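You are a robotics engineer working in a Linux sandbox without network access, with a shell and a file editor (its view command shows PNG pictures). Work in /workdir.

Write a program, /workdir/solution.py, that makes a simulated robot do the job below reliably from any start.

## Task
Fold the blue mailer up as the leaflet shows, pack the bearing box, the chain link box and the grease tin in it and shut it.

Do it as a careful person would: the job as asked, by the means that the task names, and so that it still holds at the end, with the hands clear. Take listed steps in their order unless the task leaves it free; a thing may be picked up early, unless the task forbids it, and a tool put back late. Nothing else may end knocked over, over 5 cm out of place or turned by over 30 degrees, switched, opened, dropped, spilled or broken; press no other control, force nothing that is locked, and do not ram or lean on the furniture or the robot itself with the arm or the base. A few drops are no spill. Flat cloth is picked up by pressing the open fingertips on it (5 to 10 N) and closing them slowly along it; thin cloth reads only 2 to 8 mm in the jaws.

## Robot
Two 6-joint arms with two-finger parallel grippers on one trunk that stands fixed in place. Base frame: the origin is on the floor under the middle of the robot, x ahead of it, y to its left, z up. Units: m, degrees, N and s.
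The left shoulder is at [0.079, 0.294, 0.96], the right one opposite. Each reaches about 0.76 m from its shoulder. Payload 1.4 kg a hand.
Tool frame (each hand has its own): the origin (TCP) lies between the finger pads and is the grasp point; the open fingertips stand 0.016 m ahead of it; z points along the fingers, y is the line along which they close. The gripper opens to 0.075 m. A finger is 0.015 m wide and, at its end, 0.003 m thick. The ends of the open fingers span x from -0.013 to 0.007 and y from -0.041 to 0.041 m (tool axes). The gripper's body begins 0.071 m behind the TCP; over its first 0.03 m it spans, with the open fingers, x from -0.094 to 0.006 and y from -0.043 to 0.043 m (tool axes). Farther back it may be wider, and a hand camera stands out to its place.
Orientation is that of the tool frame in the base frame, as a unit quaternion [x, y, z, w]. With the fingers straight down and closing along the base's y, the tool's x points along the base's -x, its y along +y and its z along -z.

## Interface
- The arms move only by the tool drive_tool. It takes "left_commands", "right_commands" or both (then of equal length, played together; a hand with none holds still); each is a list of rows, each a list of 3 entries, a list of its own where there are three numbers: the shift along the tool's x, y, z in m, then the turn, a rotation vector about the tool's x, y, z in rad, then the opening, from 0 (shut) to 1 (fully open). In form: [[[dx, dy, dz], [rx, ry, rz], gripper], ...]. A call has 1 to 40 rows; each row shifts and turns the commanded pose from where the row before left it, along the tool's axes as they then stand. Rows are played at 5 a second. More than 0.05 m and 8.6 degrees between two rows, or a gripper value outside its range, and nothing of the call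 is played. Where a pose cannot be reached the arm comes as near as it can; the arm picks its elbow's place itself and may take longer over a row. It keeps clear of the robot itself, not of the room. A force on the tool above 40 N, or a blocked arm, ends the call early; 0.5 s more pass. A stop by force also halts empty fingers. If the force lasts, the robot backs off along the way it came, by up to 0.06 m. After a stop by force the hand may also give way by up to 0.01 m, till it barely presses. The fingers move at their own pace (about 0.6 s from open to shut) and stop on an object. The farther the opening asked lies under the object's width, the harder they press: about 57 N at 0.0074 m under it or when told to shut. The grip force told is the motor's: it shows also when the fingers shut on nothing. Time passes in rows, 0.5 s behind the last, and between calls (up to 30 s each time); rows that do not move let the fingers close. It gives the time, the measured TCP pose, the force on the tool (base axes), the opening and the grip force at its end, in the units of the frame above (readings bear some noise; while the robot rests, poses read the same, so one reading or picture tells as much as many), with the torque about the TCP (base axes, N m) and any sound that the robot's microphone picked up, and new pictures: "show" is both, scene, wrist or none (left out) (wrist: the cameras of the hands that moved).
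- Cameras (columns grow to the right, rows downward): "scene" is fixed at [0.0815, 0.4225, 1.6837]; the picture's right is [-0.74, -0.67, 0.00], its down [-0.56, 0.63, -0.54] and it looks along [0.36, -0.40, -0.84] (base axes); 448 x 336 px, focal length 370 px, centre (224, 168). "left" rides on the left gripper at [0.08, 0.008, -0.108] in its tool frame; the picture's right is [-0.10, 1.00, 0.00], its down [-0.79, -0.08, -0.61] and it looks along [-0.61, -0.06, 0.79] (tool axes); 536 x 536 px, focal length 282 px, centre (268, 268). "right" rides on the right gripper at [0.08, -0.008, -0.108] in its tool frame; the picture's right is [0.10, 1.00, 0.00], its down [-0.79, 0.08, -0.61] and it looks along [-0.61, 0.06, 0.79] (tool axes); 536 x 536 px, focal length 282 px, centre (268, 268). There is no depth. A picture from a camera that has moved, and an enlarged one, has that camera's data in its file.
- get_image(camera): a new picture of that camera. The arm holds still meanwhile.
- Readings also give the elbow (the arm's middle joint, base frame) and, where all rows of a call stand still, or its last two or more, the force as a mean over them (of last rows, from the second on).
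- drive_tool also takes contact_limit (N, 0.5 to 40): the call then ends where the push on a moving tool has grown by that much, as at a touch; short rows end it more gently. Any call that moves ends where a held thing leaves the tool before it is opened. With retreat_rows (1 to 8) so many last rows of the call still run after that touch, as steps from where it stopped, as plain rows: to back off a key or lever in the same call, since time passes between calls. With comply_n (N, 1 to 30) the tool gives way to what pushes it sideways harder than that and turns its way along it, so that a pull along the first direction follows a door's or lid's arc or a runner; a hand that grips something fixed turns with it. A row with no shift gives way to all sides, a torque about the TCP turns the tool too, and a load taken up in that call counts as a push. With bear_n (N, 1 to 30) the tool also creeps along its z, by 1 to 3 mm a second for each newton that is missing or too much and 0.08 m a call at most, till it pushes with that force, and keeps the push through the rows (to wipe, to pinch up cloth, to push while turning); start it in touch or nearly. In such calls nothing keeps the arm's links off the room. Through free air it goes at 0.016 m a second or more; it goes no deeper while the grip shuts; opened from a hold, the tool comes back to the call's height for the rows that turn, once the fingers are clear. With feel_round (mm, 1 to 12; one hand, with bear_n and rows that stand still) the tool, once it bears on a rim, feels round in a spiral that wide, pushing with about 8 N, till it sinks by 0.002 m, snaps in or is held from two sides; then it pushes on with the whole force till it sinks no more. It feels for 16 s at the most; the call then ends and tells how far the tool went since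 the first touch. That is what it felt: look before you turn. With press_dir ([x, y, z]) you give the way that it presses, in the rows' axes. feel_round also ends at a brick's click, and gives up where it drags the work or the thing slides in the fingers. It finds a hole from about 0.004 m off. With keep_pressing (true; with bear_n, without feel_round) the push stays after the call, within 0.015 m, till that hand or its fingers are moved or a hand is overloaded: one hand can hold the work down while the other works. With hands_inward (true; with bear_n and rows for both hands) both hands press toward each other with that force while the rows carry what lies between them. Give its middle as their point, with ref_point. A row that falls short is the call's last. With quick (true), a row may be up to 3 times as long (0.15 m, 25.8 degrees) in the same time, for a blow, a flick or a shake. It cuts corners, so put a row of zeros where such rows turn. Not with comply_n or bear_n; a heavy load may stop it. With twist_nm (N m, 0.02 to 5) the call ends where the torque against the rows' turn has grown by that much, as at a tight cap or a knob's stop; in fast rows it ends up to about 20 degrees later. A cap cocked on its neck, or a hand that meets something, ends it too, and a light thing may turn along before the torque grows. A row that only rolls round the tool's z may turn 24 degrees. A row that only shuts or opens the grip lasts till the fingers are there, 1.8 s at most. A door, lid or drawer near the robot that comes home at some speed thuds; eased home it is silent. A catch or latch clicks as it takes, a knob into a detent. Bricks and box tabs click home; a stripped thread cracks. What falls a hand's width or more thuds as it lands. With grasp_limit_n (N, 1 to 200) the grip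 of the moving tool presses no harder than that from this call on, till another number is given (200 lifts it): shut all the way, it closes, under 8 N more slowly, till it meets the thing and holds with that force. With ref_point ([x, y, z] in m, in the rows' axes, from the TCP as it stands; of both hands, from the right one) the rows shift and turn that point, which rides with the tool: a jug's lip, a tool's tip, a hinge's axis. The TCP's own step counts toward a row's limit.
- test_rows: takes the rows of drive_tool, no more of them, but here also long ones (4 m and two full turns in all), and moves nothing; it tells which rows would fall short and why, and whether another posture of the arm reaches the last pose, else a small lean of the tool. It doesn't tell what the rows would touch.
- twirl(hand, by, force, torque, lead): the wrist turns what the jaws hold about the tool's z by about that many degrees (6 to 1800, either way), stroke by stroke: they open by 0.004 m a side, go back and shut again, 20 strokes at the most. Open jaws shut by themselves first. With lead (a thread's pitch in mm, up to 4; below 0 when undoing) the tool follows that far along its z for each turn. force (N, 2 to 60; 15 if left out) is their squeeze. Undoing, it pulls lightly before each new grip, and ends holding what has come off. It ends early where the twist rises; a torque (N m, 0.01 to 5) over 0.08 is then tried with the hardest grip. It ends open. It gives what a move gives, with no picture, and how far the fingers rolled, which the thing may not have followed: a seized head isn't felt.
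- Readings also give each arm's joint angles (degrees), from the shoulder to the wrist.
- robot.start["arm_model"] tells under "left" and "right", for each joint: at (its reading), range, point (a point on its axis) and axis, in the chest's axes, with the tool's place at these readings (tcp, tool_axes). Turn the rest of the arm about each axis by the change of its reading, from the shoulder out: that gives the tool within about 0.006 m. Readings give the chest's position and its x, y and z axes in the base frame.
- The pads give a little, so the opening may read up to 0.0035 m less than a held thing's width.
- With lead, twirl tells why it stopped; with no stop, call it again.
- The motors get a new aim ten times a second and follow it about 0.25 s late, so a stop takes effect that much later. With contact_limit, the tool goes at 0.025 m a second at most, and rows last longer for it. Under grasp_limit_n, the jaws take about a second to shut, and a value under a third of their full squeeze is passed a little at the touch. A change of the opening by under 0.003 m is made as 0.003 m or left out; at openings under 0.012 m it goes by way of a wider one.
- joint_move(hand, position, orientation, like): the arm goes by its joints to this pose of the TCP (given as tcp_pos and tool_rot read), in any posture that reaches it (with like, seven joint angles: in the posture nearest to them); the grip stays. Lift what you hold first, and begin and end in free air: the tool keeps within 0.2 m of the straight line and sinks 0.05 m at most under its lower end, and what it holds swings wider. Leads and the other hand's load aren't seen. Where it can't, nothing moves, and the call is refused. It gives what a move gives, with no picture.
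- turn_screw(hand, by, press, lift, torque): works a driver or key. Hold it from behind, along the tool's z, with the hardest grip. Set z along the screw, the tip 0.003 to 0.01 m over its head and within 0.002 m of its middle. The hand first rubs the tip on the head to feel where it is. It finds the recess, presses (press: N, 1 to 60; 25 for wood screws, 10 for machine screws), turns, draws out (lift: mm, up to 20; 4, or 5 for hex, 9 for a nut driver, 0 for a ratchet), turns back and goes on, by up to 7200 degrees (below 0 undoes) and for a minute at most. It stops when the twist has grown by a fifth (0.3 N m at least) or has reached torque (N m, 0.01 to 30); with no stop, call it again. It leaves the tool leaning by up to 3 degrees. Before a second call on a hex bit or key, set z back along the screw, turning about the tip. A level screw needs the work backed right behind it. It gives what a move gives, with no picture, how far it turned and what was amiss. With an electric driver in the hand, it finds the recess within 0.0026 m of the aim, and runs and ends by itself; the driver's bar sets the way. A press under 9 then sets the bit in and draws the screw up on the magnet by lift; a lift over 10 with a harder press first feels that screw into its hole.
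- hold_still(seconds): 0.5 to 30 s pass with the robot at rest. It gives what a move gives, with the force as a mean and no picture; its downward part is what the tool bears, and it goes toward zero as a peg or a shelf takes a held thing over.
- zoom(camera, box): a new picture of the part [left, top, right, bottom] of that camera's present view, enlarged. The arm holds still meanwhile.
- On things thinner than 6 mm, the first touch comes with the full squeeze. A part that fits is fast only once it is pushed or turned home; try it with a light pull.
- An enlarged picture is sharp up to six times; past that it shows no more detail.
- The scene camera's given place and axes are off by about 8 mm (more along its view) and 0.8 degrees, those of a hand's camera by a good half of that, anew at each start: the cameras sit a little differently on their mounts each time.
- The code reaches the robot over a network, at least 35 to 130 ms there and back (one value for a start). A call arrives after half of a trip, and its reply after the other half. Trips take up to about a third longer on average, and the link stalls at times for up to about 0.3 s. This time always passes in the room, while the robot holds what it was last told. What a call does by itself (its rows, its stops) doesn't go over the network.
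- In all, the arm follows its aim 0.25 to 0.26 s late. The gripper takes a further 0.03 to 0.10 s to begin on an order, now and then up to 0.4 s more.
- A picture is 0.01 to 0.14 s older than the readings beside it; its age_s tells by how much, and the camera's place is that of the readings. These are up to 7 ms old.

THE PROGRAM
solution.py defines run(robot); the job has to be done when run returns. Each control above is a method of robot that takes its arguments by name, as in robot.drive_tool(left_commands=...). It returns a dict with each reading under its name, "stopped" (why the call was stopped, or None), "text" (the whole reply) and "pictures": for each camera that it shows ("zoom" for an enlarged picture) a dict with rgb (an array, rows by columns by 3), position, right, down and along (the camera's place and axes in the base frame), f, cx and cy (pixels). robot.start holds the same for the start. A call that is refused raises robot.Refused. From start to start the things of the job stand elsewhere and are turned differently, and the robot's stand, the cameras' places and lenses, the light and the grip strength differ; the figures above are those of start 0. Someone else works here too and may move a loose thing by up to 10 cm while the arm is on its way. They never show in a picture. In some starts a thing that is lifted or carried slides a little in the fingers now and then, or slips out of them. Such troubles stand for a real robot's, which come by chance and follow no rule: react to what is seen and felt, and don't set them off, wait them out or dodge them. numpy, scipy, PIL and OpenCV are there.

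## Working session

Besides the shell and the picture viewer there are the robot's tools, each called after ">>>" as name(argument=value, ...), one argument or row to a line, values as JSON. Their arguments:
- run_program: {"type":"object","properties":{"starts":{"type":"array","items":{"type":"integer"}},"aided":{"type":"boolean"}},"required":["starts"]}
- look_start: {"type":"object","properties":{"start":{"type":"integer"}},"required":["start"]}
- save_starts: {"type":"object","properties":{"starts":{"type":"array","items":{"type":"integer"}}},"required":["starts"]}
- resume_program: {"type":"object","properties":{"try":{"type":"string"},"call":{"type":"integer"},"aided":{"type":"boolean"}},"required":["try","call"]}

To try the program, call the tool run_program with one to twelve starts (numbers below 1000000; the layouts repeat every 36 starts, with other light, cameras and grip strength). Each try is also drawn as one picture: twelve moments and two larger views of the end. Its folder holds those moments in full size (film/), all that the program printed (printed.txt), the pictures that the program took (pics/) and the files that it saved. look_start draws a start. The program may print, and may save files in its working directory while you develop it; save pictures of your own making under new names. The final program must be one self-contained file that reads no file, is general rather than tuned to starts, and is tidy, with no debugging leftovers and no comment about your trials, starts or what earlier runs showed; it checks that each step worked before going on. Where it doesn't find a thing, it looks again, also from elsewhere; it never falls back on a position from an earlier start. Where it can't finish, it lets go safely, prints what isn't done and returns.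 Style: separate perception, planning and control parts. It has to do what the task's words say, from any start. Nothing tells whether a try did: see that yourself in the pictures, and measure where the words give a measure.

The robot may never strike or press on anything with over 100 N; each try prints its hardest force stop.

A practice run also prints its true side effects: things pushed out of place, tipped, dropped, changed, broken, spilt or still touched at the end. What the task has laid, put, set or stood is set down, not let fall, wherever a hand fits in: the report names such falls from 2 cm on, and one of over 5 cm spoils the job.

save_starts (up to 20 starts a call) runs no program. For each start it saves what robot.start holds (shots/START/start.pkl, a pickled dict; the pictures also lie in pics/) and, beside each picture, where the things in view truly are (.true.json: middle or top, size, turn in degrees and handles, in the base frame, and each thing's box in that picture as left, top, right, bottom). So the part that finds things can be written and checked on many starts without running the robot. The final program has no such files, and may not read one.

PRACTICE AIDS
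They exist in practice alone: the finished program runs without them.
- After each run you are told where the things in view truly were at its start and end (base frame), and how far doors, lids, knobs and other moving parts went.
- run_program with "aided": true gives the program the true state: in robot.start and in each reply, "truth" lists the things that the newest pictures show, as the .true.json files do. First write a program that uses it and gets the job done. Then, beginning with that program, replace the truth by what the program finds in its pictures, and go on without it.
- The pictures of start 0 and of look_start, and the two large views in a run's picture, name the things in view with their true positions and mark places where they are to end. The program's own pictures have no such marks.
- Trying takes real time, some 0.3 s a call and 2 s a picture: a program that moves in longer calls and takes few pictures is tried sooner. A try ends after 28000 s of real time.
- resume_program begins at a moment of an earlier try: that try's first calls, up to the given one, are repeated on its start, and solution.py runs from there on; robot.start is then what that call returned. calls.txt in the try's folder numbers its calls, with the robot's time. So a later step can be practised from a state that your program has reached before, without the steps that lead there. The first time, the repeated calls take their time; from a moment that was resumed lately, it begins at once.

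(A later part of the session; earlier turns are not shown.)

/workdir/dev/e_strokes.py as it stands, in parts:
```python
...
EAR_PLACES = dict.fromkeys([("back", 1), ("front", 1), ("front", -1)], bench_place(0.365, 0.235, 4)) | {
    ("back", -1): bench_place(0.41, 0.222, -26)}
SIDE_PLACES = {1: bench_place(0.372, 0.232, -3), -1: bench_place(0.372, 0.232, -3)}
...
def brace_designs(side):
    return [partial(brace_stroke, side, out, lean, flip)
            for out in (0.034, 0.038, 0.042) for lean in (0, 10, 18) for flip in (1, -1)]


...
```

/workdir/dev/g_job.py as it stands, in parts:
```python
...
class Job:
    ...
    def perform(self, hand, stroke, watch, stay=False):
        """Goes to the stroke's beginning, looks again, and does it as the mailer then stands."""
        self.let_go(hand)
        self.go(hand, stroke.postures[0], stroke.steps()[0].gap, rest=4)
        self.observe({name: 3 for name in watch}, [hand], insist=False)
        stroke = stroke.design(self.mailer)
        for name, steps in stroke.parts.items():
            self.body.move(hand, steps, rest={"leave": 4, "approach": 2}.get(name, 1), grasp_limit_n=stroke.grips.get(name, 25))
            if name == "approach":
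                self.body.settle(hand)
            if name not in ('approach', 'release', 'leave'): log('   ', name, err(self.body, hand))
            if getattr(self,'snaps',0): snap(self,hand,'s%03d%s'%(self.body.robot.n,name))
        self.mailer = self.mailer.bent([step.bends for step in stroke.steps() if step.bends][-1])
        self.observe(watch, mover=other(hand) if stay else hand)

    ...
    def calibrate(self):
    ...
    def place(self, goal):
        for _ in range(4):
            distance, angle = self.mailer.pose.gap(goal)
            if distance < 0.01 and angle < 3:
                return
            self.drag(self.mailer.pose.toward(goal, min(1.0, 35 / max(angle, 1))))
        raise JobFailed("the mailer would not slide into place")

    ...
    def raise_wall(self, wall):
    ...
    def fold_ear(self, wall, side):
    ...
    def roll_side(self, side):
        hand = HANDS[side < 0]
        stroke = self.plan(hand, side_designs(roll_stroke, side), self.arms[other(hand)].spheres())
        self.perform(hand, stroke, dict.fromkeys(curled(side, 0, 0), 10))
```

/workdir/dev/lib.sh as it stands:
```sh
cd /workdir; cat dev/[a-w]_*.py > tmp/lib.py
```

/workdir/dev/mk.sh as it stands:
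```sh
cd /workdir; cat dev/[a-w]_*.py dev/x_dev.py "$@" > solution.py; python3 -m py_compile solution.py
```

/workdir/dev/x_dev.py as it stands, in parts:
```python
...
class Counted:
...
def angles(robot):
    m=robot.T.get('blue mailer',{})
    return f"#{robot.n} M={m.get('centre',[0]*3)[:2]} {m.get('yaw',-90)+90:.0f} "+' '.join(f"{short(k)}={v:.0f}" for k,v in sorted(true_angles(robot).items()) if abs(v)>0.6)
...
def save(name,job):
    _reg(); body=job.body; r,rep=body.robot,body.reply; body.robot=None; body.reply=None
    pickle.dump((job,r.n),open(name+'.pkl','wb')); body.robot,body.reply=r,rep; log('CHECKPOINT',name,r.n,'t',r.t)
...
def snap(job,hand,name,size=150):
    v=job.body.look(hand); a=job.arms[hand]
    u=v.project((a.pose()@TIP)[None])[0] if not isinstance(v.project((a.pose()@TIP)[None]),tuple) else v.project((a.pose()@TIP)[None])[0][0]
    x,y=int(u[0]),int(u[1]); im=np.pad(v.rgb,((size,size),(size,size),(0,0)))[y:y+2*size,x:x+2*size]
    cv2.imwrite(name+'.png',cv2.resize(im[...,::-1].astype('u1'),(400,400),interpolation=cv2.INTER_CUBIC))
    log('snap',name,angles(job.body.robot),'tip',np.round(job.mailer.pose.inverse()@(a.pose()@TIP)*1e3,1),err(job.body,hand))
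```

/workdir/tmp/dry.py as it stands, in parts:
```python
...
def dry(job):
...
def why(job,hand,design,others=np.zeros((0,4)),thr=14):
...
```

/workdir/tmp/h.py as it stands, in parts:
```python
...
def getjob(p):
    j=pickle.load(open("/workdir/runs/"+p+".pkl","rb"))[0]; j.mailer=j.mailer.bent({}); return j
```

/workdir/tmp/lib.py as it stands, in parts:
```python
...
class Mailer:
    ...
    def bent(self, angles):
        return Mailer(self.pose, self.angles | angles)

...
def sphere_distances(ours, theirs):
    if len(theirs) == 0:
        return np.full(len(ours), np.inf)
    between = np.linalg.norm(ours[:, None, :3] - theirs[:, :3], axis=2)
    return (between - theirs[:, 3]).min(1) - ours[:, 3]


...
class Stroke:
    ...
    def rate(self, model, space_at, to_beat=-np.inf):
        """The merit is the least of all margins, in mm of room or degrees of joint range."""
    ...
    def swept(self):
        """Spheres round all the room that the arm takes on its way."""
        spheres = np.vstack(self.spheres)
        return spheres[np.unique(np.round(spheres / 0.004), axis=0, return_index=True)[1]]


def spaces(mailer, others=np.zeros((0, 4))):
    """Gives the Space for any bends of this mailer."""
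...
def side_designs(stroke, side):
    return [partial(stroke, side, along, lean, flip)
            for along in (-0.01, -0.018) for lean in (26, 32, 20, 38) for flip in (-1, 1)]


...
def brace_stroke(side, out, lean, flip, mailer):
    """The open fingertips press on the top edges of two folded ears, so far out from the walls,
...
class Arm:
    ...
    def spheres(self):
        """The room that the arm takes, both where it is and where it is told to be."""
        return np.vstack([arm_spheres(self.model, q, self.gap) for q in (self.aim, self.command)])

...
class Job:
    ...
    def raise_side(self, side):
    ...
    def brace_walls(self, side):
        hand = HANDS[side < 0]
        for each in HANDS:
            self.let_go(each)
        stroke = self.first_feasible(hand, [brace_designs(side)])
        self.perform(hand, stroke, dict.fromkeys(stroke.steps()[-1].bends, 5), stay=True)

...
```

```bash
cd /workdir; ls -la --time-style=full-iso runs | tail -22; cat dev/e25.py dev/e26.py dev/e24.py; cat tmp/h.py tmp/dry.py tmp/d.sh dev/show.sh; ls runs/050_start0; tail -3 runs/050_start0/calls.txt
```

```text
drwxr-xr-x  2 agent agent 4096 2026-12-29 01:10:15.992447983 +0000 029_start0
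drwxr-xr-x  3 agent agent 4096 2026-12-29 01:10:16.048447985 +0000 030_start0
drwxr-xr-x  2 agent agent 4096 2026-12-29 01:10:26.404448422 +0000 031_start0
drwxr-xr-x  2 agent agent 4096 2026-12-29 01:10:26.636448431 +0000 032_start0
drwxr-xr-x  2 agent agent 4096 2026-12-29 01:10:26.780448438 +0000 033_start0
drwxr-xr-x  2 agent agent 4096 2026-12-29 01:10:30.236448583 +0000 034_start0
drwxr-xr-x  2 agent agent 4096 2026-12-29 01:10:30.328448587 +0000 035_start0
drwxr-xr-x  2 agent agent 4096 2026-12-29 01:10:30.388448590 +0000 036_start0
drwxr-xr-x  2 agent agent 4096 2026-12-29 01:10:30.128448579 +0000 037_start0
drwxr-xr-x  2 agent agent 4096 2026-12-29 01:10:30.352448588 +0000 038_start0
drwxr-xr-x  2 agent agent 4096 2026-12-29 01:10:33.828448735 +0000 039_start0
drwxr-xr-x  2 agent agent 4096 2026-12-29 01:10:33.708448730 +0000 040_start0
drwxr-xr-x  2 agent agent 4096 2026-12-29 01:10:33.712448730 +0000 041_start0
drwxr-xr-x  2 agent agent 4096 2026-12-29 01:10:33.848448736 +0000 042_start0
drwxr-xr-x  2 agent agent 4096 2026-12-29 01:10:33.776448733 +0000 043_start0
drwxr-xr-x  2 agent agent 4096 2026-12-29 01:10:33.884448737 +0000 044_start0
drwxr-xr-x  2 agent agent 4096 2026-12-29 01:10:33.732448731 +0000 045_start0
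drwxr-xr-x  2 agent agent 4096 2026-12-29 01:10:36.980448868 +0000 046_start0
drwxr-xr-x  2 agent agent 4096 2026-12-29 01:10:36.976448868 +0000 047_start0
drwxr-xr-x  2 agent agent 4096 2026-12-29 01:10:36.980448868 +0000 048_start0
drwxr-xr-x  2 agent agent 4096 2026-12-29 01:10:37.228448878 +0000 049_start0
drwxr-xr-x  4 agent agent 4096 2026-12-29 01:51:17.768551816 +0000 050_start0
@guarded
def run(robot):
    job=load('033_start0/c4',robot)
    for wall,side in EAR_PLACES:
        job.fold_ear(wall,side)
    save('d2',job)
    job.place(SIDE_PLACES[1])
    save('d3',job)
    job.raise_side(1)
    job.snaps=1
    job.brace_walls(-1)
    save('d4',job)
    job.roll_side(1)
    save('d5',job)
@guarded
def run(robot):
    job=load('049_start0/d3',robot)
    job.raise_side(-1)
    job.snaps=1
    job.brace_walls(1)
    save('d4',job)
    job.roll_side(-1)
    save('d5',job)
@guarded
def run(robot):
    r=Counted(robot,319)
    R=pose_reading(robot.start,'left').R; dn=R.T@-EZ
    def do(name,rows,**k):
        p=r.drive_tool(left_commands=rows,**k); T=true_angles(r)
        log(name,*[f"{short(n)}={T.get(n,0):.1f}" for n in ('front','back','outer_left','top_left','inner_left','ear_front_left')],'gap %.1f'%(p['left_finger_gap']*1e3),p['left_finger_force'],p['left_force'],p['left_tcp_pos'][2],p['stopped'] or '')
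    z=lambda g,d=(0,0,0):[list(map(float,d)),[0,0,0],g]
    do('open',[z(.5)]*6)
    cv2.imwrite('a.png',r.get_image(camera='left')['pictures']['left']['rgb'][...,::-1])
    do('up',[z(.5,-dn*.005)]*5+[z(.5)]*2)
    do('up',[z(.5,-dn*.01)]*6+[z(.5)]*5)
    cv2.imwrite('b.png',r.get_image(camera='left')['pictures']['left']['rgb'][...,::-1])
import sys,pickle,types
sys.path.insert(0,'/workdir/tmp')
import lib
from lib import *
np.set_printoptions(precision=4, suppress=True, linewidth=200)
sys.modules['<run_path>']=lib
lib.log=print
def getjob(p):
    j=pickle.load(open("/workdir/runs/"+p+".pkl","rb"))[0]; j.mailer=j.mailer.bent({}); return j
from h import *
import lib
def dry(job):
    for a in job.arms.values(): a.__dict__.setdefault('trim',np.zeros((2,6)))
    job.__dict__.setdefault('chance',np.random.default_rng(0))
    class R:
        n=0; T={}; t=0
        def drive_tool(s,**k): s.n+=1; return dict(stopped=None,text='')
    job.body.robot=R(); job.body.reply={'left_force':0,'right_force':0}
    lib.Job.observe=lambda *a,**k:None; lib.Body.settle=lambda *a,**k:None; lib.Arm.learn_lag=lambda *a:None
    lib.save=lambda *a:None; lib.err=lambda *a:''; lib.angles=lambda *a:''; lib.guarded=lambda f:f
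    lib.log=lambda *a: None if str(a[0]).startswith('  ') else print(*a)
    return job
lib.guarded=lambda f:f
exec('def logplan'+open('/workdir/dev/x_dev.py').read().split('def logplan')[1].split('def err')[0],lib.__dict__)
def use(f): exec(open('/workdir/dev/'+f).read(),lib.__dict__)
def why(job,hand,design,others=np.zeros((0,4)),thr=14):
    model=job.arms[hand].model; s=design(job.mailer); q=None; gap=0; bends={}; out=[]
    for part,steps in s.parts.items():
      for k,st in enumerate(steps):
        q2=find_posture(model,st.pose,q)
        if q2 is None:
            qq,miss=model.solve(st.pose,q if q is not None else np.r_[0,.6,1.5,1,1.5,0]); out.append(f'{part}{k}:IK{np.degrees(qq).round().astype(int).tolist()}'); q=qq; continue
        q=q2; gap=gap if st.gap is None else st.gap; bends=st.bends or bends
        S=arm_spheres(model,q,gap); B=job.mailer.bent(bends); n=len(HAND_SPHERES)
        best=min(((cKDTree(B.panels[nm]@p.cloud).query(S[FINGER_END:,:3])[0]-.0015-S[FINGER_END:,3]).min(),nm,int((cKDTree(B.panels[nm]@p.cloud).query(S[FINGER_END:,:3])[0]-S[FINGER_END:,3]).argmin())+FINGER_END) for nm,p in PANELS.items() if nm not in s.handled)
        nm=lambda i:str((HAND_SPHERES[i,:3]*1e3).round().astype(int).tolist()).replace(' ','') if i<n else f'link{i-n}'
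        rc=room_clearance(S); rc[:FINGER_END]=3*rc[:FINGER_END]+.012
        lim=np.degrees(np.minimum(q-model.chain.limits[:,0],model.chain.limits[:,1]-q)); lim[2]=(np.degrees(q[2])-22)/1.5
        oc=sphere_distances(S,others)-Space.ARM_MARGIN
        c=[(best[0]*1e3+6,best[1]+nm(best[2])),(rc.min()*1e3+6,'room'+nm(rc.argmin())),(lim.min(),f'j{lim.argmin()}'),(oc.min()*1e3+6,'arm'+nm(oc.argmin()))]
        out+=[f'{part}{k}:{w}={v:.0f}' for v,w in c if v<thr]
    seen=set(); out=[o for o in out if not (o.split(':')[1] in seen or seen.add(o.split(':')[1]))]
    print(design.args,' '.join(out))
lib.snap=lambda *a:None
# dry-run then build
cd /workdir; sh dev/lib.sh; cat > tmp/t2.py <<EOF
from dry import *
use('$1'); lib.load=lambda p,r:dry(getjob(p)); lib.run(None)
EOF
cd tmp; python3 t2.py 2>&1 | tail -${2:-6} | cut -c1-220; cd ..; sh dev/mk.sh dev/$1
cd /workdir; n=$(ls runs | tail -1 | cut -c1-3); for d in runs/${n}_*; do echo "== $d"; cut -c1-${1:-260} $d/log.txt | grep -v "${2:-^@@@}"; grep -v '^$' $d/printed.txt | tail -3; done
calls.txt
film
film.png
log.txt
pics
printed.txt
s290.pkl
see277.pkl
see286.pkl
see288.pkl
see290.pkl
solution.py
289 696.4 s drive_tool
290 696.5 s get_image
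291 714.9 s drive_tool
```

```bash
cd /workdir; cat dev/d_see.py
```

```text
# =============================================================================
# Perception
# =============================================================================

class View:
    """A picture with its lens; pose is the camera's place in the base frame, and slack says
    how many times less sure that is than for an arm that hangs free."""

    def __init__(self, picture, pose=None, blockers=np.zeros((0, 4)), slack=1):
        self.blockers, self.slack = blockers, slack
        self.rgb = np.asarray(picture["rgb"])
        self.f, self.centre = picture["f"], np.array([picture["cx"], picture["cy"]])
        self.size = np.array(self.rgb.shape[1::-1])
        self.pose = picture_pose(picture) if pose is None else pose
        self.smooth = cv2.GaussianBlur(self.rgb.astype("f4"), (0, 0), 0.7)
        r, g, b = np.moveaxis(self.smooth, -1, 0)
        self.blue = ((b - r > 0.3 * b + 4) & (b > g) & (b > 25)).astype("f4")
        self.chroma = b - r

    def taken_from(self, pose, blockers):
        """The same lens at another place, to work out what it would show."""
        view = copy(self)
        view.pose, view.blockers = pose, blockers
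        return view

    def pixels(self, local):
        """Pixels of points given in the camera's frame."""
        return self.centre + self.f * local[..., :2] / np.maximum(local[..., 2:], 1e-3)

    def project(self, points):
        return self.pixels(self.pose.inverse() @ points)

    def shows(self, pixels, border=4):
        return np.all((pixels > border) & (pixels < self.size - border), -1)

    def rays(self, pixels):
        """Rays through these pixels, in the camera's frame, each one unit deep."""
        pixels = np.asarray(pixels, float)
        return np.concatenate([(pixels - self.centre) / self.f, np.ones(pixels.shape[:-1] + (1,))], -1)

    def hidden(self, points):
        """Whether one of the robot's arms stands before these points."""
        sight = points - self.pose.p
        reach = np.linalg.norm(sight, axis=1)[:, None]
        centres = self.blockers[:, :3] - self.pose.p
        along = (sight / reach) @ centres.T
        aside = (centres ** 2).sum(1) - along ** 2
        return ((along > 0.03) & (along < reach) & (aside < (self.blockers[:, 3] + 0.004) ** 2)).any(1)

    def on_plane(self, pixels, height):
        """Where the rays through these pixels meet the level plane at this height."""
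        rays = self.rays(pixels) @ self.pose.R.T
        return self.pose.p + rays * (height - self.pose.p[2]) / np.minimum(rays[..., 2:], -1e-3)

    def pixel_jacobian(self, local):
        """Change of the pixels for a shift of points in the camera's frame."""
        jac = np.zeros((len(local), 2, 3))
        jac[:, 0, 0] = jac[:, 1, 1] = self.f / local[:, 2]
        jac[:, :, 2] = -self.f * local[:, :2] / local[:, 2:] ** 2
        return jac


def sample(image, pixels):
    return map_coordinates(image, [pixels[..., 1] - 0.5, pixels[..., 0] - 0.5], order=1, mode="nearest")


def edge_normals(view, local, along, outward):
    """Unit normals in the picture of edges given in the camera's frame."""
    jac = view.pixel_jacobian(local)
    tangent = np.einsum("nij,nj->ni", jac, along)
    normal = np.c_[tangent[:, 1], -tangent[:, 0]]
    normal /= np.linalg.norm(normal, axis=1)[:, None] + 1e-9
    return normal * np.sign(np.einsum("ni,nij,nj->n", normal, jac, outward))[:, None], jac


def find_rim(view, pixels, normal, reach):
    """Along each normal, the offset at which blue card gives way to the bench."""
    red, blue = view.smooth[..., 0], view.smooth[..., 2]
    step = 0.25 if reach < 5 else 0.5
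    offsets = np.arange(-reach, reach + 0.01, step)
    n = normal[:, None]
    line = pixels[:, None] + offsets[:, None] * n
    if reach >= 5:
        score = sample(view.blue, line - 1.5 * n) - sample(view.blue, line + 1.5 * n)
        score *= sample(red, line + 5 * n) > sample(blue, line + 5 * n) * 0.95
        score *= 16 * (1 - 0.4 * np.abs(offsets) / reach)
    else:
        score = sample(blue, line - 0.6 * n) - sample(blue, line + 0.6 * n)
    rows, best = np.arange(len(pixels)), score.argmax(1)
    found = (score[rows, best] > 7) & (best > 0) & (best < len(offsets) - 1) & view.shows(pixels)
    offset = offsets[best]
    if reach < 5:
        k = np.clip(best, 1, len(offsets) - 2)
        a, b, c = score[rows, k - 1], score[rows, k], score[rows, k + 1]
        offset = offset + step * np.clip(0.5 * (a - c) / (a - 2 * b + c - 1e-9), -1, 1)
        edge = pixels + offset[:, None] * normal
        found &= sample(view.blue, edge - 2.5 * normal) > 0.9
        found &= sample(red, edge + 2.5 * normal) > 0.85 * sample(blue, edge + 2.5 * normal)
    return offset, found


def fit_flat_blank(view, guess):
    """The camera's pose in the flat blank's frame and its information matrix, or None."""
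    points, outward = FLAT_RIM
    camera = guess
    for reach in (40, 25, 14, 8, 5, 4, 2.5, 2.5):
        to_camera = camera.inverse()
        local = to_camera @ points
        normal, jac = edge_normals(view, local, np.cross(outward, EZ) @ camera.R, outward @ camera.R)
        offset, found = find_rim(view, view.pixels(local), normal, reach)
        found &= local[:, 2] > 0.03
        if found.sum() < 40:
            return None
        slope = -np.einsum("ni,nij->nj", normal, jac)[found] @ to_camera.R
        rows = np.c_[slope, np.cross(points[found] - camera.p, slope)]
        step, scale = np.zeros(6), max(0.4, reach / 6)
        for k in range(6):
            weight = 1 / (1 + ((offset[found] - rows @ step) / (scale * (4 if k < 2 else 1))) ** 2)
            info = rows.T @ (rows * weight[:, None])
            step = np.linalg.solve(info + np.diag([1e3] * 3 + [1e2] * 3), rows.T @ (weight * offset[found]))
        camera = Pose(camera.p + step[:3], exp_rot(step[3:]) @ camera.R)
    close = np.abs(offset[found] - rows @ step) < 0.6
    if close.sum() < 60 or close.mean() < 0.75:
        return None
    return camera, info / 0.6 ** 2


def locate_flat_blank(views, height):
    """A rough pose of the flat blank from a search over the whole bench, or None."""
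    cell = 0.005
    xs, ys = np.arange(-0.1, 1.1, cell), np.arange(-0.6, 0.9, cell)
    grid = np.stack(np.meshgrid(xs, ys, [height], indexing="ij"), -1)[:, :, 0]
    evidence = np.zeros(grid.shape[:2], "f4")
    for view in views:
        pixels = view.project(grid)
        seen = view.shows(pixels, 1)
        bench = (view.smooth[..., 0] > 1.12 * view.smooth[..., 2] + 2).astype("f4")
        evidence += seen * (sample(view.blue, pixels) - sample(bench, pixels))
    evidence = np.clip(evidence, -1, 1)
    half, best = 66, (0.0, None)
    for yaw in np.arange(-180, 180, 3.0):
        shape = np.zeros((2 * half + 1,) * 2, "u1")
        for panel in PANELS.values():
            corners = (panel.outline @ turn(EZ, yaw).T)[:, 1::-1] / cell + half
            cv2.fillPoly(shape, [np.round(corners * 16).astype("i4")], 1, shift=4)
        template = 2.0 * shape - cv2.dilate(shape, np.ones((9, 9), "u1"))
        score = cv2.matchTemplate(evidence, template.astype("f4"), cv2.TM_CCORR) / np.abs(template).sum()
        i, j = np.unravel_index(score.argmax(), score.shape)
        if score[i, j] > best[0]:
            best = score[i, j], Pose(grid[i + half, j + half], turn(EZ, yaw))
    return best[1] if best[0] > 0.3 else None


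class EdgeSet:
    """The borders between blue and not blue that a view should show of the mailer."""

    def __init__(self, view, camera, mailer, names=PANELS):
        owners = np.array([name for name in names for _ in EDGES[name][0]])
        points = np.vstack([mailer.panels[name] @ EDGES[name][0] for name in names])
        along = np.vstack([EDGES[name][1] @ mailer.panels[name].R.T for name in names])
        local = camera.inverse() @ points
        keep = (local[:, 2] > 0.04) & view.shows(view.pixels(local)) & ~view.hidden(points)
        owners, points, along, local = owners[keep], points[keep], along[keep], local[keep]
        pixels, jac = view.pixels(local), view.pixel_jacobian(local) @ camera.R.T
        tangent = np.einsum("nij,nj->ni", jac, along)
        length = np.linalg.norm(tangent, axis=1)
        normal = np.c_[tangent[:, 1], -tangent[:, 0]] / (length[:, None] + 1e-9)
        probes = np.vstack([pixels + k * normal for k in (0, -2.2, -0.5, 0.5, 2.2)])
        depth, blue = mailer.cast(camera.p, view.rays(probes) @ camera.R.T)
        depth, blue = depth.reshape(5, -1), blue.reshape(5, -1)
        keep = (depth[0] > local[:, 2] - 0.003) & (length * local[:, 2] > 0.25 * view.f)
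        keep &= (blue[1] == blue[2]) & (blue[2] != blue[3]) & (blue[3] == blue[4])
        self.view, self.owners, self.points, self.pixels = view, owners[keep], points[keep], pixels[keep]
        self.normal = normal[keep] * np.where(blue[1][keep], 1, -1)[:, None]
        self.slope = np.einsum("ni,nij->nj", self.normal, jac[keep])

    def search(self, reach):
        """Along each normal, the offset in pixels of the border that the picture shows."""
        offsets = np.arange(-reach - 1, reach + 1.01, 0.5)
        line = self.pixels[:, None] + offsets[:, None] * self.normal[:, None]
        chroma, blue = sample(self.view.chroma, line), sample(self.view.blue, line)
        drop = chroma[:, :-4] - chroma[:, 4:]
        drop *= (blue[:, :-4] > 0.5) & (chroma[:, 4:] < 0.62 * chroma[:, :-4])
        offsets = offsets[2:-2]
        score = np.sqrt(np.maximum(drop, 0)) * (1 - 0.45 * np.abs(offsets) / reach)
        rows, best = np.arange(len(line)), score.argmax(1)
        around = np.clip(best[:, None] + np.arange(-2, 3), 0, len(offsets) - 1)
        weight = np.maximum(chroma[:, 1:-3] - chroma[:, 3:-1], 0)[rows[:, None], around] ** 2 + 1e-6
        return (weight * offsets[around]).sum(1) / weight.sum(1), drop[rows, best] > 9

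    def support(self, reach=2.0):
        offset, found = self.search(reach + 1)
        return found & (np.abs(offset) < reach)


class Sighting:
    """A fit of the mailer to some views: its merit, the share of its edges that show, and
    how unsure, in degrees, each fitted crease and, in m, its place still are."""

    def __init__(self, mailer, edge_sets, doubt, shift):
        self.mailer, self.doubt, self.shift = mailer, doubt, shift
        self.owners = np.concatenate([edges.owners for edges in edge_sets])
        self.shown = np.concatenate([edges.support() for edges in edge_sets])
        self.merit = self.shown.sum() - 0.5 * np.sum(~self.shown)

    def share(self, name=None):
        """The share of the edges that show, of those that move with this crease or of all."""
        chosen = self.shown[np.isin(self.owners, carried_by(name))] if name else self.shown
        return chosen.sum() / (len(chosen) + 2)

    def unsure(self, spread):
        """Those of the creases in spread, and the floor, that the pictures leave in doubt."""
        names = [name for name, doubt in self.doubt.items()
                 if spread[name] > 3 and (doubt > 2.5 or self.share(name) < 0.5)]
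        return names + ["floor"] * bool(self.share() < 0.55 or self.shift > 0.002)


def pixel_rates(mailer, names, owners, points, slope):
    """How edge points move in the picture as the mailer shifts and turns and these creases bend."""
    rates = [slope[:, 0], slope[:, 1], np.cross(points - mailer.pose.p, slope)[:, 2]]
    for name in names:
        hinges = [mailer.crease(panel) for panel in PANELS if crease_of(panel) == name]
        rates.append(np.isin(owners, carried_by(name)) * sum(np.cross(points - hinge, slope) @ axis for hinge, axis in hinges))
    return np.transpose(rates)


def fit_mailer(views, guess, spread, shift=0.01, reaches=(24, 14, 8, 5, 3, 3), panels=PANELS):
    """Fits the mailer's place, and the creases named in spread (degrees), to these panels' edges."""
    names = list(spread)
    first = 3 + len(names)
    firmness = 1 / np.r_[shift, shift, 8 * shift, np.radians(list(spread.values())),
                         np.kron([view.slack for view in views], [0.0006] * 3 + [np.radians(0.2)] * 3)] ** 2
    change = np.zeros(len(firmness))

    def state():
        pose = Pose(guess.pose.p + [*change[:2], 0], exp_rot(change[2] * EZ) @ guess.pose.R)
        bends = {name: guess.angles[name] + np.degrees(d) for name, d in zip(names, change[3:])}
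        fitted = Mailer(pose, guess.angles | bends)
        cameras = [Pose(view.pose.p + d[:3], exp_rot(d[3:]) @ view.pose.R)
                   for view, d in zip(views, change[first:].reshape(-1, 6))]
        return fitted, [EdgeSet(view, camera, fitted, panels) for view, camera in zip(views, cameras)]

    for reach in reaches:
        mailer, edge_sets = state()
        rows, misses = [], []
        for k, edges in enumerate(edge_sets):
            offset, found = edges.search(reach)
            points, slope = edges.points[found], edges.slope[found]
            block = np.zeros((len(points), len(change)))
            block[:, :first] = pixel_rates(mailer, names, edges.owners[found], points, slope)
            block[:, first + 6 * k:first + 6 * k + 6] = -np.c_[slope, np.cross(points - edges.view.pose.p, slope)]
            rows.append(block)
            misses.append(offset[found])
        rows, misses = np.vstack(rows), np.concatenate(misses)
        step, scale = np.zeros(len(change)), max(0.7, reach / 5)
        for k in range(7):
            weight = 1 / (1 + ((misses - rows @ step) / (scale * max(1, 4 - k))) ** 2) / (2 * scale) ** 2
            info = rows.T @ (rows * weight[:, None]) + np.diag(firmness)
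            step = np.linalg.solve(info, rows.T @ (weight * misses) - firmness * change)
        change += step
    sigma = np.sqrt(np.diag(np.linalg.inv(info)))
    return Sighting(*state(), dict(zip(names, np.degrees(sigma[3:]))), max(*sigma[:2], sigma[2] / 8))


def scan_crease(views, mailer, name, spread):
    """The mailer with this crease at the angle, near the present one, at which its edges show best."""
    def merit(bent):
        total = -0.7 * ((bent.angles[name] - mailer.angles[name]) / spread) ** 2
        for view in views:
            offset, found = EdgeSet(view, view.pose, bent).search(6)
            total += np.sum(found / (1 + (offset / 3) ** 2) - 0.3)
        return total

    pace = 2.0 if len(carried_by(name)) > 1 else 4.0
    angles = mailer.angles[name] + np.arange(-2.5 * spread, 2.5 * spread + 1, pace)
    return max((mailer.bent({name: angle}) for angle in angles), key=merit)


def track_mailer(views, guess, spread, shift=0.01):
    """Finds the mailer near a guess; the creases with a wide spread are searched one by one."""
    loose = [name for name in CREASES if spread.get(name, 0) > 6]
    steady = [name for name in PANELS if not set(lineage(name)) & set(loose)]
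    plain = fit_mailer(views, guess, spread, shift)
    if not loose:
        return plain
    mailer = fit_mailer(views, guess, {n: s for n, s in spread.items() if n in steady}, shift, panels=steady).mailer
    for name in loose:
        mailer = scan_crease(views, mailer, name, spread[name])
    return max(plain, fit_mailer(views, mailer, spread, shift, (8, 5, 3, 3)), key=lambda seen: seen.merit)


FINGERTIPS = np.array([[0.0052, -0.039, 0.0158], [0.0052, 0.039, 0.0158]])


def find_fingertips(views, mount):
    """Pixels of the two open fingertips: they are what stays dark in all these pictures."""
    brightest = np.max([view.smooth[..., 2] for view in views], 0)
    tips = []
    for expected in views[0].pixels(mount.inverse() @ FINGERTIPS):
        left, top = (expected - [40, 45]).astype(int)
        patch = cv2.resize(brightest[top:top + 100, left:left + 80], None, fx=4, fy=4,
                           interpolation=cv2.INTER_CUBIC)
        light, dark = np.median(patch[:60]), np.percentile(patch[-60:], 10)
        labels = cv2.connectedComponents((patch < (light + dark) / 2).astype("u1"))[1]
        rows, columns = np.nonzero(labels == np.bincount(labels[-1][labels[-1] > 0], minlength=2).argmax())
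        if light < 1.4 * dark or len(rows) == 0 or rows.min() < 4 or np.sum(rows == rows.min() + 12) > 44:
            return None
        tips.append([left + (columns[rows < rows.min() + 6].mean() + 0.5) / 4, top + rows.min() / 4])
    return np.array(tips)


class Calibration:
    """Finds both arms' errors from hand-camera pictures of the flat blank.

    Each stay of the blank has its own unknown place; the plane it lies in sets the height."""

    SCATTER = np.diag([0.0005 ** 2] * 3 + [np.radians(0.2) ** 2] * 3)

    def __init__(self, models, height):
        self.models, self.height = models, height
        self.sightings, self.stays, self.tips = [], [], {}

    def blank(self, stay=-1):
        x, y, yaw = self.stays[stay]
        return Pose([x, y, self.height], exp_rot(yaw * EZ))

    def new_stay(self, pose):
        self.stays.append(np.array([pose.p[0], pose.p[1], np.radians(heading(pose.R[:, 0]))]))

    def add(self, hand, q, way, camera, info):
        """camera and info: what fit_flat_blank gave."""
        lever = np.eye(6)
        lever[:3, 3:] = skew(camera.R @ [0, 0, 0.14])
        covariance = np.linalg.inv(info) + lever @ self.SCATTER @ lever.T
        whiten = np.linalg.cholesky(np.linalg.inv(covariance)).T
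        self.sightings.append((hand, q, way, camera, whiten, len(self.stays) - 1))

    def _sighting_rows(self, sighting, count):
        hand, q, way, camera, whiten, stay = sighting
        model, blank = self.models[hand], self.blank(stay)
        ours, seen = model.camera(q, way), blank @ camera
        rows = np.zeros((6, count))
        first = 30 * HANDS.index(hand)
        rows[:, first:first + 30] = model.camera_jacobian(q, way)
        rows[:2, 60 + 3 * stay:62 + 3 * stay] = -np.eye(2)
        rows[:, 62 + 3 * stay] = -np.r_[np.cross(EZ, seen.p - blank.p), EZ]
        whiten = whiten @ np.kron(np.eye(2), blank.R.T)
        return whiten @ rows, whiten @ np.r_[seen.p - ours.p, log_rot(seen.R @ ours.R.T)]

    def _tip_rows(self, hand, count):
        view, pixels = self.tips[hand]
        mount = self.models[hand].true_mount()
        local = mount.inverse() @ FINGERTIPS
        rows = np.zeros((4, count))
        first = 30 * HANDS.index(hand) + 12
        for i, jac in enumerate(view.pixel_jacobian(local)):
            rows[2 * i:2 * i + 2, first:first + 6] = (
                jac @ mount.R.T @ np.c_[skew(FINGERTIPS[i] - mount.p), -np.eye(3)])
        return rows / 0.4, (pixels - view.pixels(local)).ravel() / 0.4

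    def solve(self):
        """Fits everything and returns each sighting's misfit, in standard deviations."""
        count = 60 + 3 * len(self.stays)
        firmness = np.r_[1 / ArmModel.SPREAD ** 2, 1 / ArmModel.SPREAD ** 2, np.ones(count - 60)]
        for round_ in range(5):
            drift = np.concatenate([ArmModel.PRIOR - self.models[hand].errors for hand in HANDS])
            info, pull = np.diag(firmness), firmness * np.r_[drift, np.zeros(count - 60)]
            blocks = [self._sighting_rows(s, count) for s in self.sightings]
            misfits = [np.linalg.norm(miss) / np.sqrt(6) for _, miss in blocks]
            for rows, miss in blocks + [self._tip_rows(hand, count) for hand in self.tips]:
                weight = 1.0 if round_ < 2 else 1 / (1 + np.mean(miss ** 2) / 4)
                info += weight * rows.T @ rows
                pull += weight * rows.T @ miss
            step = np.linalg.solve(info, pull)
            for i, hand in enumerate(HANDS):
                self.models[hand].errors += step[30 * i:30 * i + 30]
            for i, stay in enumerate(self.stays):
                stay += step[60 + 3 * i:63 + 3 * i]
        return np.array(misfits)
```

```bash
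cd /workdir; ls start0/pics pics | head -30; cat dev/c_arm.py | sed -n 1,145p
```

```text
pics:

start0/pics:
000_left.json
000_left.png
000_right.json
000_right.png
000_scene.json
000_scene.png
# =============================================================================
# Arm model: nominal kinematics, and the errors that are measured anew each time
# =============================================================================

MOVING_JOINTS = [0, 1, 3, 4, 5, 6]


def joint_reading(reply, hand):
    return np.radians(np.array(reply[hand + "_joint angles"])[MOVING_JOINTS])


def pose_reading(reply, hand):
    return Pose(reply[hand + "_tcp_pos"], Rotation.from_quat(reply[hand + "_tool_rot"]).as_matrix())


def picture_pose(picture):
    axes = np.column_stack([picture["right"], picture["down"], picture["along"]])
    return Pose(picture["position"], Rotation.from_matrix(axes).as_matrix())


class Chain:
    """The arm as its motors see it."""

    LINK_MASS = np.array([1.2, 1.0, 0.45, 0.4, 0.6])
    STIFFNESS = np.array([80.0, 80.0, 80.0, 10.0, 10.0, 10.0])

    def __init__(self, start, hand):
        model, chest = start["arm_model"][hand], np.array(start["chest position"])
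        self.home = np.radians(np.array(model["at"])[MOVING_JOINTS])
        self.limits = np.radians(np.array(model["range"])[MOVING_JOINTS])
        self.limits[2, 0] = np.radians(20)
        self.points = np.array(model["point"])[MOVING_JOINTS] + chest
        self.axes = np.array([unit(a) for a in np.array(model["axis"])[MOVING_JOINTS]])
        self.tool = Pose(np.array(model["tcp"]) + chest,
                         Rotation.from_matrix(np.array(model["tool_axes"]).T).as_matrix())
        self._k = np.array([skew(a) for a in self.axes])
        self._kk = self._k @ self._k

    def forward(self, q):
        """The tool's pose, and each joint's point and axis."""
        d = (q - self.home)[:, None, None]
        turns = np.eye(3) + np.sin(d) * self._k + (1 - np.cos(d)) * self._kk
        R, t = np.eye(3), np.zeros(3)
        points, axes = np.empty((6, 3)), np.empty((6, 3))
        for i in range(6):
            points[i], axes[i] = R @ self.points[i] + t, R @ self.axes[i]
            R = R @ turns[i]
            t = points[i] - R @ self.points[i]
        return Pose(R @ self.tool.p + t, R @ self.tool.R), points, axes

    def jacobian(self, q, at=None):
        pose, points, axes = self.forward(q)
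        return pose, np.vstack([np.cross(axes, (pose.p if at is None else at) - points).T, axes.T])

    def weight_torque(self, q):
        """Roughly what the arm's own weight puts on each joint, in N m."""
        pose, points, axes = self.forward(q)
        centres = np.vstack([(points[1:4] + points[2:5]) / 2, points[5], pose @ [-0.04, 0, -0.1]])
        mass = np.cumsum(self.LINK_MASS[::-1])[::-1]
        moment = np.cumsum((centres * self.LINK_MASS[:, None])[::-1], 0)[::-1]
        arm = moment - mass[:, None] * points[1:]
        return np.r_[0, 9.81 * (arm[:, 0] * axes[1:, 1] - arm[:, 1] * axes[1:, 0])]

    def lead(self, q, force):
        """How far the command must lie beyond q for the tool to exert this force, as far as is safe."""
        if not force.any():
            return np.zeros(6)
        lead = self.jacobian(q)[1][:3].T @ force / self.STIFFNESS
        return lead / max(1.0, np.abs(lead).max() / np.radians(9))

    def inverse(self, goal, seed, margin=0.0, steps=40):
        """Joint angles for a pose, and what is left of the error in m."""
        low, high = self.limits[:, 0] + margin, self.limits[:, 1] - margin
        q = np.clip(seed, low, high)
        for _ in range(steps):
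            pose, jac = self.jacobian(q)
            error = np.r_[goal.p - pose.p, 0.2 * log_rot(goal.R @ pose.R.T)]
            if error @ error < 1e-10:
                break
            jac[3:] *= 0.2
            step = jac.T @ np.linalg.solve(jac @ jac.T + 5e-5 * np.eye(6), error)
            before, q = q, np.clip(q + step * min(1.0, 0.5 / np.abs(step).max()), low, high)
            if np.abs(q - before).max() < 2e-5:
                break
        return q, np.linalg.norm(error)


class ArmModel:
    """Where the tool and its camera truly are, given the motors' readings.

    The errors are, six numbers each: joint offsets, the arm's footing, the camera's
    mount, the joints' sag under weight, and their play."""

    PRIOR = np.r_[np.zeros(18), np.radians([0, 0.04, 0.1, 1.0, 1.5, 1.3]),
                  np.radians([0.17, 0.1, 0.07, 0.13, 0.17, 0.3])]
    SPREAD = np.r_[np.radians([0.5, 0.6, 0.7, 2.5, 2.0, 1.5]),
                   np.radians([0.4, 0.8, 0.4]), [0.012, 0.012, 0.008],
                   np.radians([0.45, 0.45, 0.45]), [0.005, 0.005, 0.005],
                   np.radians([1e-3, 0.04, 0.08, 0.3, 0.5, 0.6]),
                   np.radians([0.04, 0.04, 0.04, 0.05, 0.06, 0.08])]

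    def __init__(self, start, hand):
        self.chain = Chain(start, hand)
        self.mount = pose_reading(start, hand).inverse() @ picture_pose(start["pictures"][hand])
        self.errors = self.PRIOR.copy()

    def _footing(self):
        R, base = exp_rot(self.errors[6:9]), self.chain.points[0]
        return Pose(base - R @ base + self.errors[9:12], R)

    def _bend(self, q, way):
        return self.errors[:6] + self.errors[18:24] * self.chain.weight_torque(q) - self.errors[24:] * way

    def give(self, q, force):
        """How far the joints give, unseen by the motors, when the tool exerts this force."""
        return -self.errors[18:24] * (self.chain.jacobian(q)[1][:3].T @ force)

    def true_mount(self):
        return Pose(self.mount.p + self.errors[15:18], exp_rot(self.errors[12:15]) @ self.mount.R)

    def tool(self, q, way=0.0):
        """way: for each joint, the sign of its last motion."""
        return self._footing() @ self.chain.forward(q + self._bend(q, way))[0]

    def camera(self, q, way=0.0):
        return self.tool(q, way) @ self.true_mount()

    def camera_jacobian(self, q, way):
        """The camera's shift and turn in the base frame for a change of each error."""
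        tool, camera = self.tool(q, way), self.camera(q, way)
        joints = self.chain.jacobian(q + self._bend(q, way), at=self._footing().inverse() @ camera.p)[1]
        zero, eye = np.zeros((3, 3)), np.eye(3)
        footing = np.block([[-skew(camera.p - self.chain.points[0]), eye], [eye, zero]])
        mount = np.block([[zero, tool.R], [tool.R, zero]])
        return np.hstack([joints, footing, mount, joints * self.chain.weight_torque(q), -joints * way])

    def solve(self, goal, seed, way=0.0, margin=np.radians(3)):
        """The readings at which the tool truly has this pose, and the miss in m."""
        goal = self._footing().inverse() @ goal
        bent, miss = self.chain.inverse(goal, seed + self._bend(seed, way), steps=30, margin=-0.1)
        q = bent - self._bend(bent - self.errors[:6], way)
        over = np.maximum(self.chain.limits[:, 0] + margin - q, q - self.chain.limits[:, 1] + margin)
        return q, miss + 0.2 * max(0.0, over.max())
```

View /workdir/runs/049_start0/film.png

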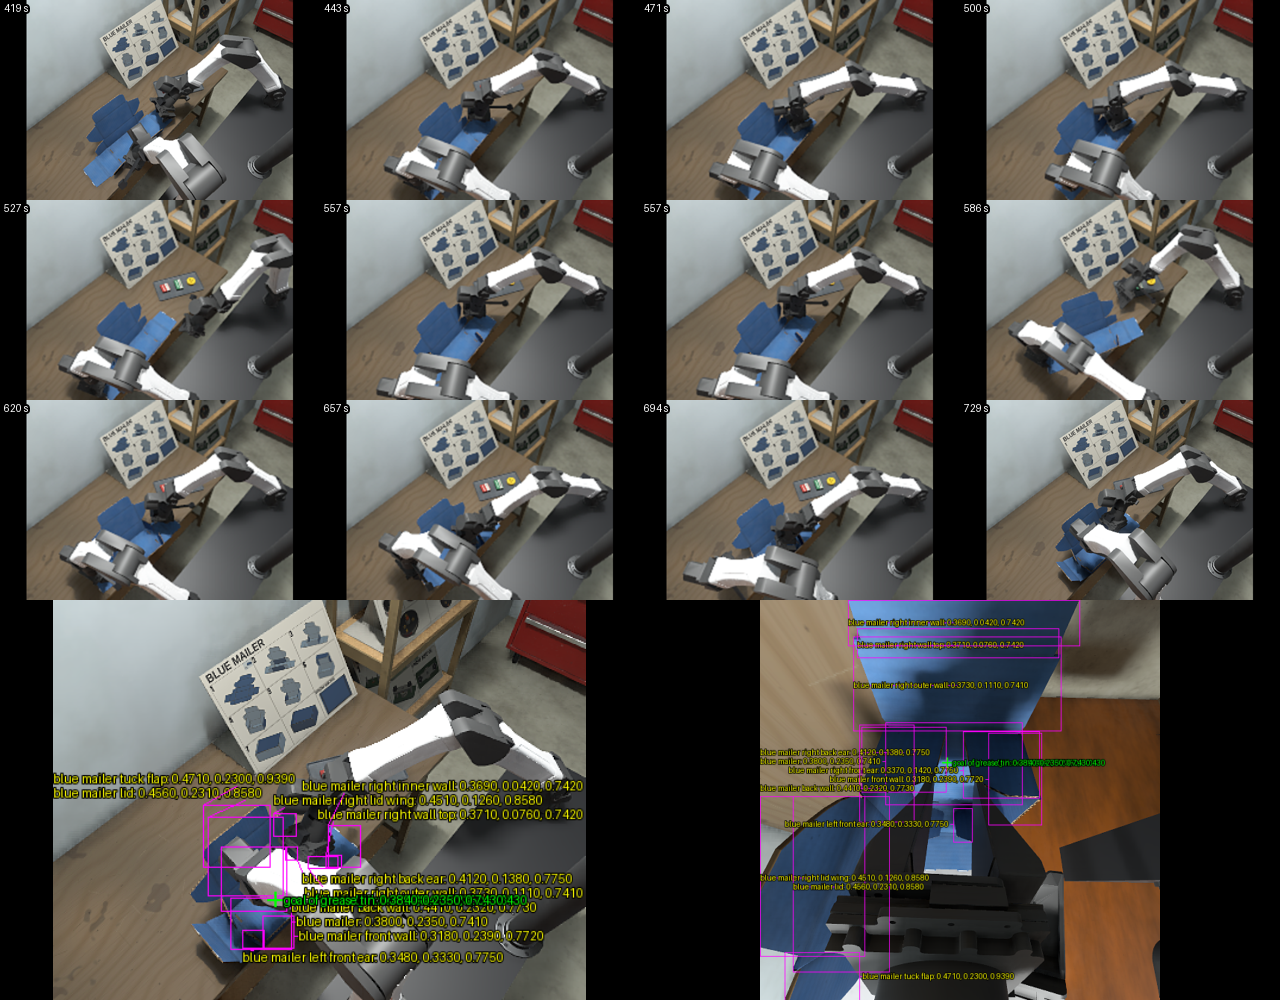

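```bash
cd /workdir; sh dev/lib.sh; cat > tmp/t.py <<'EOF'
from dry import *
job=dry(getjob('049_start0/d3'))
job.raise_side(-1)
job.brace_walls(1)
print({k:round(v) for k,v in job.mailer.angles.items() if abs(v)>1})
o=job.arms['left'].spheres()
for d in side_designs(lib.roll_stroke,-1)[:12]:
    why(job,'right',d,o,5)
EOF
cd tmp; python3 t.py 2>&1 | cut -c1-330
```

```text
plan right lift_stroke inner_right 0.0 0.061 10 -1 m8
hold left (array([0.   , 0.025, 0.   ]), (28, 0, 0)) 20.3
plan right raise_side_stroke -1 -0.01 26 -1 m15
hold left (array([0.   , 0.025, 0.   ]), (40, -50, 0)) 16.0
plan left brace_stroke 1 0.038 0 -1 m20
{'front': 88, 'back': 88, 'ear_back_left': 93, 'ear_front_left': 93, 'ear_back_right': 73, 'ear_front_right': 75, 'outer_right': 46, 'inner_right': 24}
(-1, -0.01, 26, -1) work21:armlink0=-3 work22:armlink0=-15
(-1, -0.01, 26, 1) approach0:IK[53, 31, 150, -46, 88, 124] approach1:IK[53, 39, 144, -47, 89, 124] sweep0:IK[57, 41, 133, -40, 90, 124] sweep1:IK[57, 41, 132, -42, 89, 124] sweep2:IK[57, 42, 132, -44, 87, 124] sweep3:IK[57, 44, 131, -46, 86, 124] sweep4:IK[57, 45, 130, -49, 85, 124] work0:IK[59, 41, 127, -34, 92, 124] work1:IK[6
(-1, -0.01, 32, -1) work21:arm[-44,28,-88]=-2 work22:armlink0=-7
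(-1, -0.01, 32, 1) approach0:IK[55, 35, 151, -55, 94, 124] approach1:IK[55, 42, 145, -55, 94, 124] sweep0:IK[59, 43, 134, -46, 96, 124] sweep1:IK[59, 44, 133, -48, 94, 124] sweep2:IK[58, 45, 132, -50, 92, 124] sweep3:IK[58, 46, 131, -52, 91, 124] sweep4:IK[58, 48, 130, -54, 89, 124] work0:IK[61, 43, 128, -40, 97, 124] work1:IK[6
(-1, -0.01, 20, -1) work21:armlink0=-6 work22:armlink0=-19
(-1, -0.01, 20, 1) approach0:IK[50, 27, 148, -36, 83, 124] approach1:IK[51, 36, 143, -39, 84, 124] sweep0:IK[55, 39, 132, -33, 85, 124] sweep1:IK[55, 39, 131, -36, 84, 124] sweep2:IK[55, 40, 131, -38, 82, 124] sweep3:IK[55, 42, 130, -40, 81, 124] sweep4:IK[55, 43, 129, -43, 80, 124] work0:IK[57, 39, 125, -28, 87, 124] work1:IK[6
(-1, -0.01, 38, -1) work21:arm[-44,28,-88]=-0 work22:arm[-44,28,-88]=-1 pinch0:armlink0=4 leave4:room[88,0,-116]=-0
(-1, -0.01, 38, 1) approach0:IK[58, 41, 152, -64, 100, 124] approach1:IK[57, 47, 145, -63, 99, 124] sweep0:IK[61, 47, 134, -53, 100, 124] sweep1:IK[60, 47, 133, -54, 99, 124] sweep2:IK[60, 48, 132, -56, 97, 124] sweep3:IK[60, 49, 131, -58, 95, 124] sweep4:IK[60, 50, 130, -60, 94, 124] work0:IK[62, 46, 128, -46, 102, 124] work1:I
(-1, -0.018, 26, -1) work21:arm[-44,28,-88]=-2 work22:armlink0=-12
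(-1, -0.018, 26, 1) approach0:IK[54, 31, 151, -47, 89, 124] approach1:IK[54, 38, 145, -48, 90, 124] sweep0:IK[58, 40, 134, -41, 91, 124] sweep1:IK[58, 41, 134, -43, 90, 124] sweep2:IK[58, 42, 133, -45, 88, 124] sweep3:IK[58, 43, 132, -47, 87, 124] sweep4:IK[58, 45, 131, -49, 85, 124] work0:IK[60, 41, 128, -34, 93, 124] work1:IK[
(-1, -0.018, 32, -1) work21:arm[-44,28,-88]=-1 work22:armlink0=-2 leave4:room[88,0,-116]=3
(-1, -0.018, 32, 1) approach0:IK[56, 35, 152, -56, 95, 124] approach1:IK[56, 42, 146, -56, 95, 124] sweep0:IK[60, 43, 135, -47, 96, 124] sweep1:IK[60, 44, 134, -49, 95, 124] sweep2:IK[60, 45, 133, -51, 93, 124] sweep3:IK[59, 46, 132, -53, 92, 124] sweep4:IK[59, 48, 131, -55, 90, 124] work0:IK[62, 43, 129, -40, 98, 124] work1:IK[
```

```bash
cd /workdir; cat > tmp/t.py <<'EOF'
from dry import *
job=dry(getjob('049_start0/d3'))
job.raise_side(-1)
M0=job.mailer
Mb=M0.bent({'front':87.5,'back':87.5,'ear_back_left':93,'ear_front_left':93})
for d in side_designs(lib.roll_stroke,-1):
    s=d(Mb); s.rate(job.arms['right'].model,spaces(Mb))
    if s.merit<3: continue
    sw=s.swept(); out=[]
    for lean in (0,10,18,26):
      for flip in (1,-1):
        b=brace_stroke(1,0.038,lean,flip,M0); b.rate(job.arms['left'].model,spaces(M0))
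        if b.merit>-50:
            c=min(sphere_distances(S,sw).min() for S in b.spheres[-2:])
            out.append(f'{lean},{flip}:m{b.merit:.0f} c{c*1e3:.0f}')
    print(d.args,'%.0f'%s.merit,*out)
EOF
cd tmp; python3 t.py 2>&1 | cut -c1-330
```

```text
plan right lift_stroke inner_right 0.0 0.061 10 -1 m8
hold left (array([0.   , 0.025, 0.   ]), (28, 0, 0)) 20.3
plan right raise_side_stroke -1 -0.01 26 -1 m15
hold left (array([0.   , 0.025, 0.   ]), (40, -50, 0)) 16.0
(-1, -0.01, 26, -1) 17 0,1:m-23 c-9 0,-1:m20 c-10 10,1:m-17 c20 10,-1:m20 c5 18,1:m-1 c31 18,-1:m20 c23 26,1:m13 c46 26,-1:m20 c43
(-1, -0.01, 32, -1) 11 0,1:m-23 c2 0,-1:m20 c-0 10,1:m-17 c20 10,-1:m20 c13 18,1:m-1 c31 18,-1:m20 c30 26,1:m13 c46 26,-1:m20 c49
(-1, -0.01, 20, -1) 10 0,1:m-23 c-15 0,-1:m20 c-14 10,1:m-17 c18 10,-1:m20 c1 18,1:m-1 c32 18,-1:m20 c20 26,1:m13 c46 26,-1:m20 c41
(-1, -0.018, 26, -1) 16 0,1:m-23 c-5 0,-1:m20 c-6 10,1:m-17 c20 10,-1:m20 c8 18,1:m-1 c31 18,-1:m20 c25 26,1:m13 c45 26,-1:m20 c45
(-1, -0.018, 32, -1) 3 0,1:m-23 c6 0,-1:m20 c5 10,1:m-17 c22 10,-1:m20 c18 18,1:m-1 c33 18,-1:m20 c34 26,1:m13 c47 26,-1:m20 c52
(-1, -0.018, 20, -1) 12 0,1:m-23 c-14 0,-1:m20 c-14 10,1:m-17 c19 10,-1:m20 c2 18,1:m-1 c32 18,-1:m20 c20 26,1:m13 c46 26,-1:m20 c41
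```

```bash
cd /workdir; python3 - <<'EOF'
import re
p='dev/e_strokes.py'; s=open(p).read()
s=s.replace("for out in (0.034, 0.038, 0.042) for lean in (0, 10, 18) for flip in (1, -1)]","for out in (0.034, 0.038, 0.042) for lean in (18, 24) for flip in (-1, 1)]")
open(p,'w').write(s)
p='dev/g_job.py'; s=open(p).read()
s=s.replace("snap(self,hand,'s%03d%s'%(self.body.robot.n,name))","snap(self,hand,'s%03d%s'%(self.body.robot.n,name)); save('k%d'%self.body.robot.n,self)")
open(p,'w').write(s)
EOF
cat > dev/e27.py <<'EOF'
@guarded
def run(robot):
    job=Job(Counted(robot))
    job.calibrate()
    save('a',job)
    for wall in ('back','front'):
        job.raise_wall(wall)
    save('b',job)
    for wall,side in EAR_PLACES:
        job.fold_ear(wall,side)
    save('c',job)
    job.place(SIDE_PLACES[-1])
    save('d3',job)
    job.raise_side(-1)
    job.snaps=1
    job.brace_walls(1)
    save('d4',job)
    job.roll_side(-1)
    save('d5',job)
EOF
sh tmp/d.sh e26.py; sh dev/mk.sh dev/e27.py; python3 -c "import solution"
```

```text
plan right lift_stroke inner_right 0.0 0.061 10 -1 m8
hold left (array([0.   , 0.025, 0.   ]), (28, 0, 0)) 20.3
plan right raise_side_stroke -1 -0.01 26 -1 m15
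hold left (array([0.   , 0.025, 0.   ]), (40, -50, 0)) 16.0
plan left brace_stroke 1 0.038 18 -1 m20
plan right roll_stroke -1 -0.018 26 -1 m14
```

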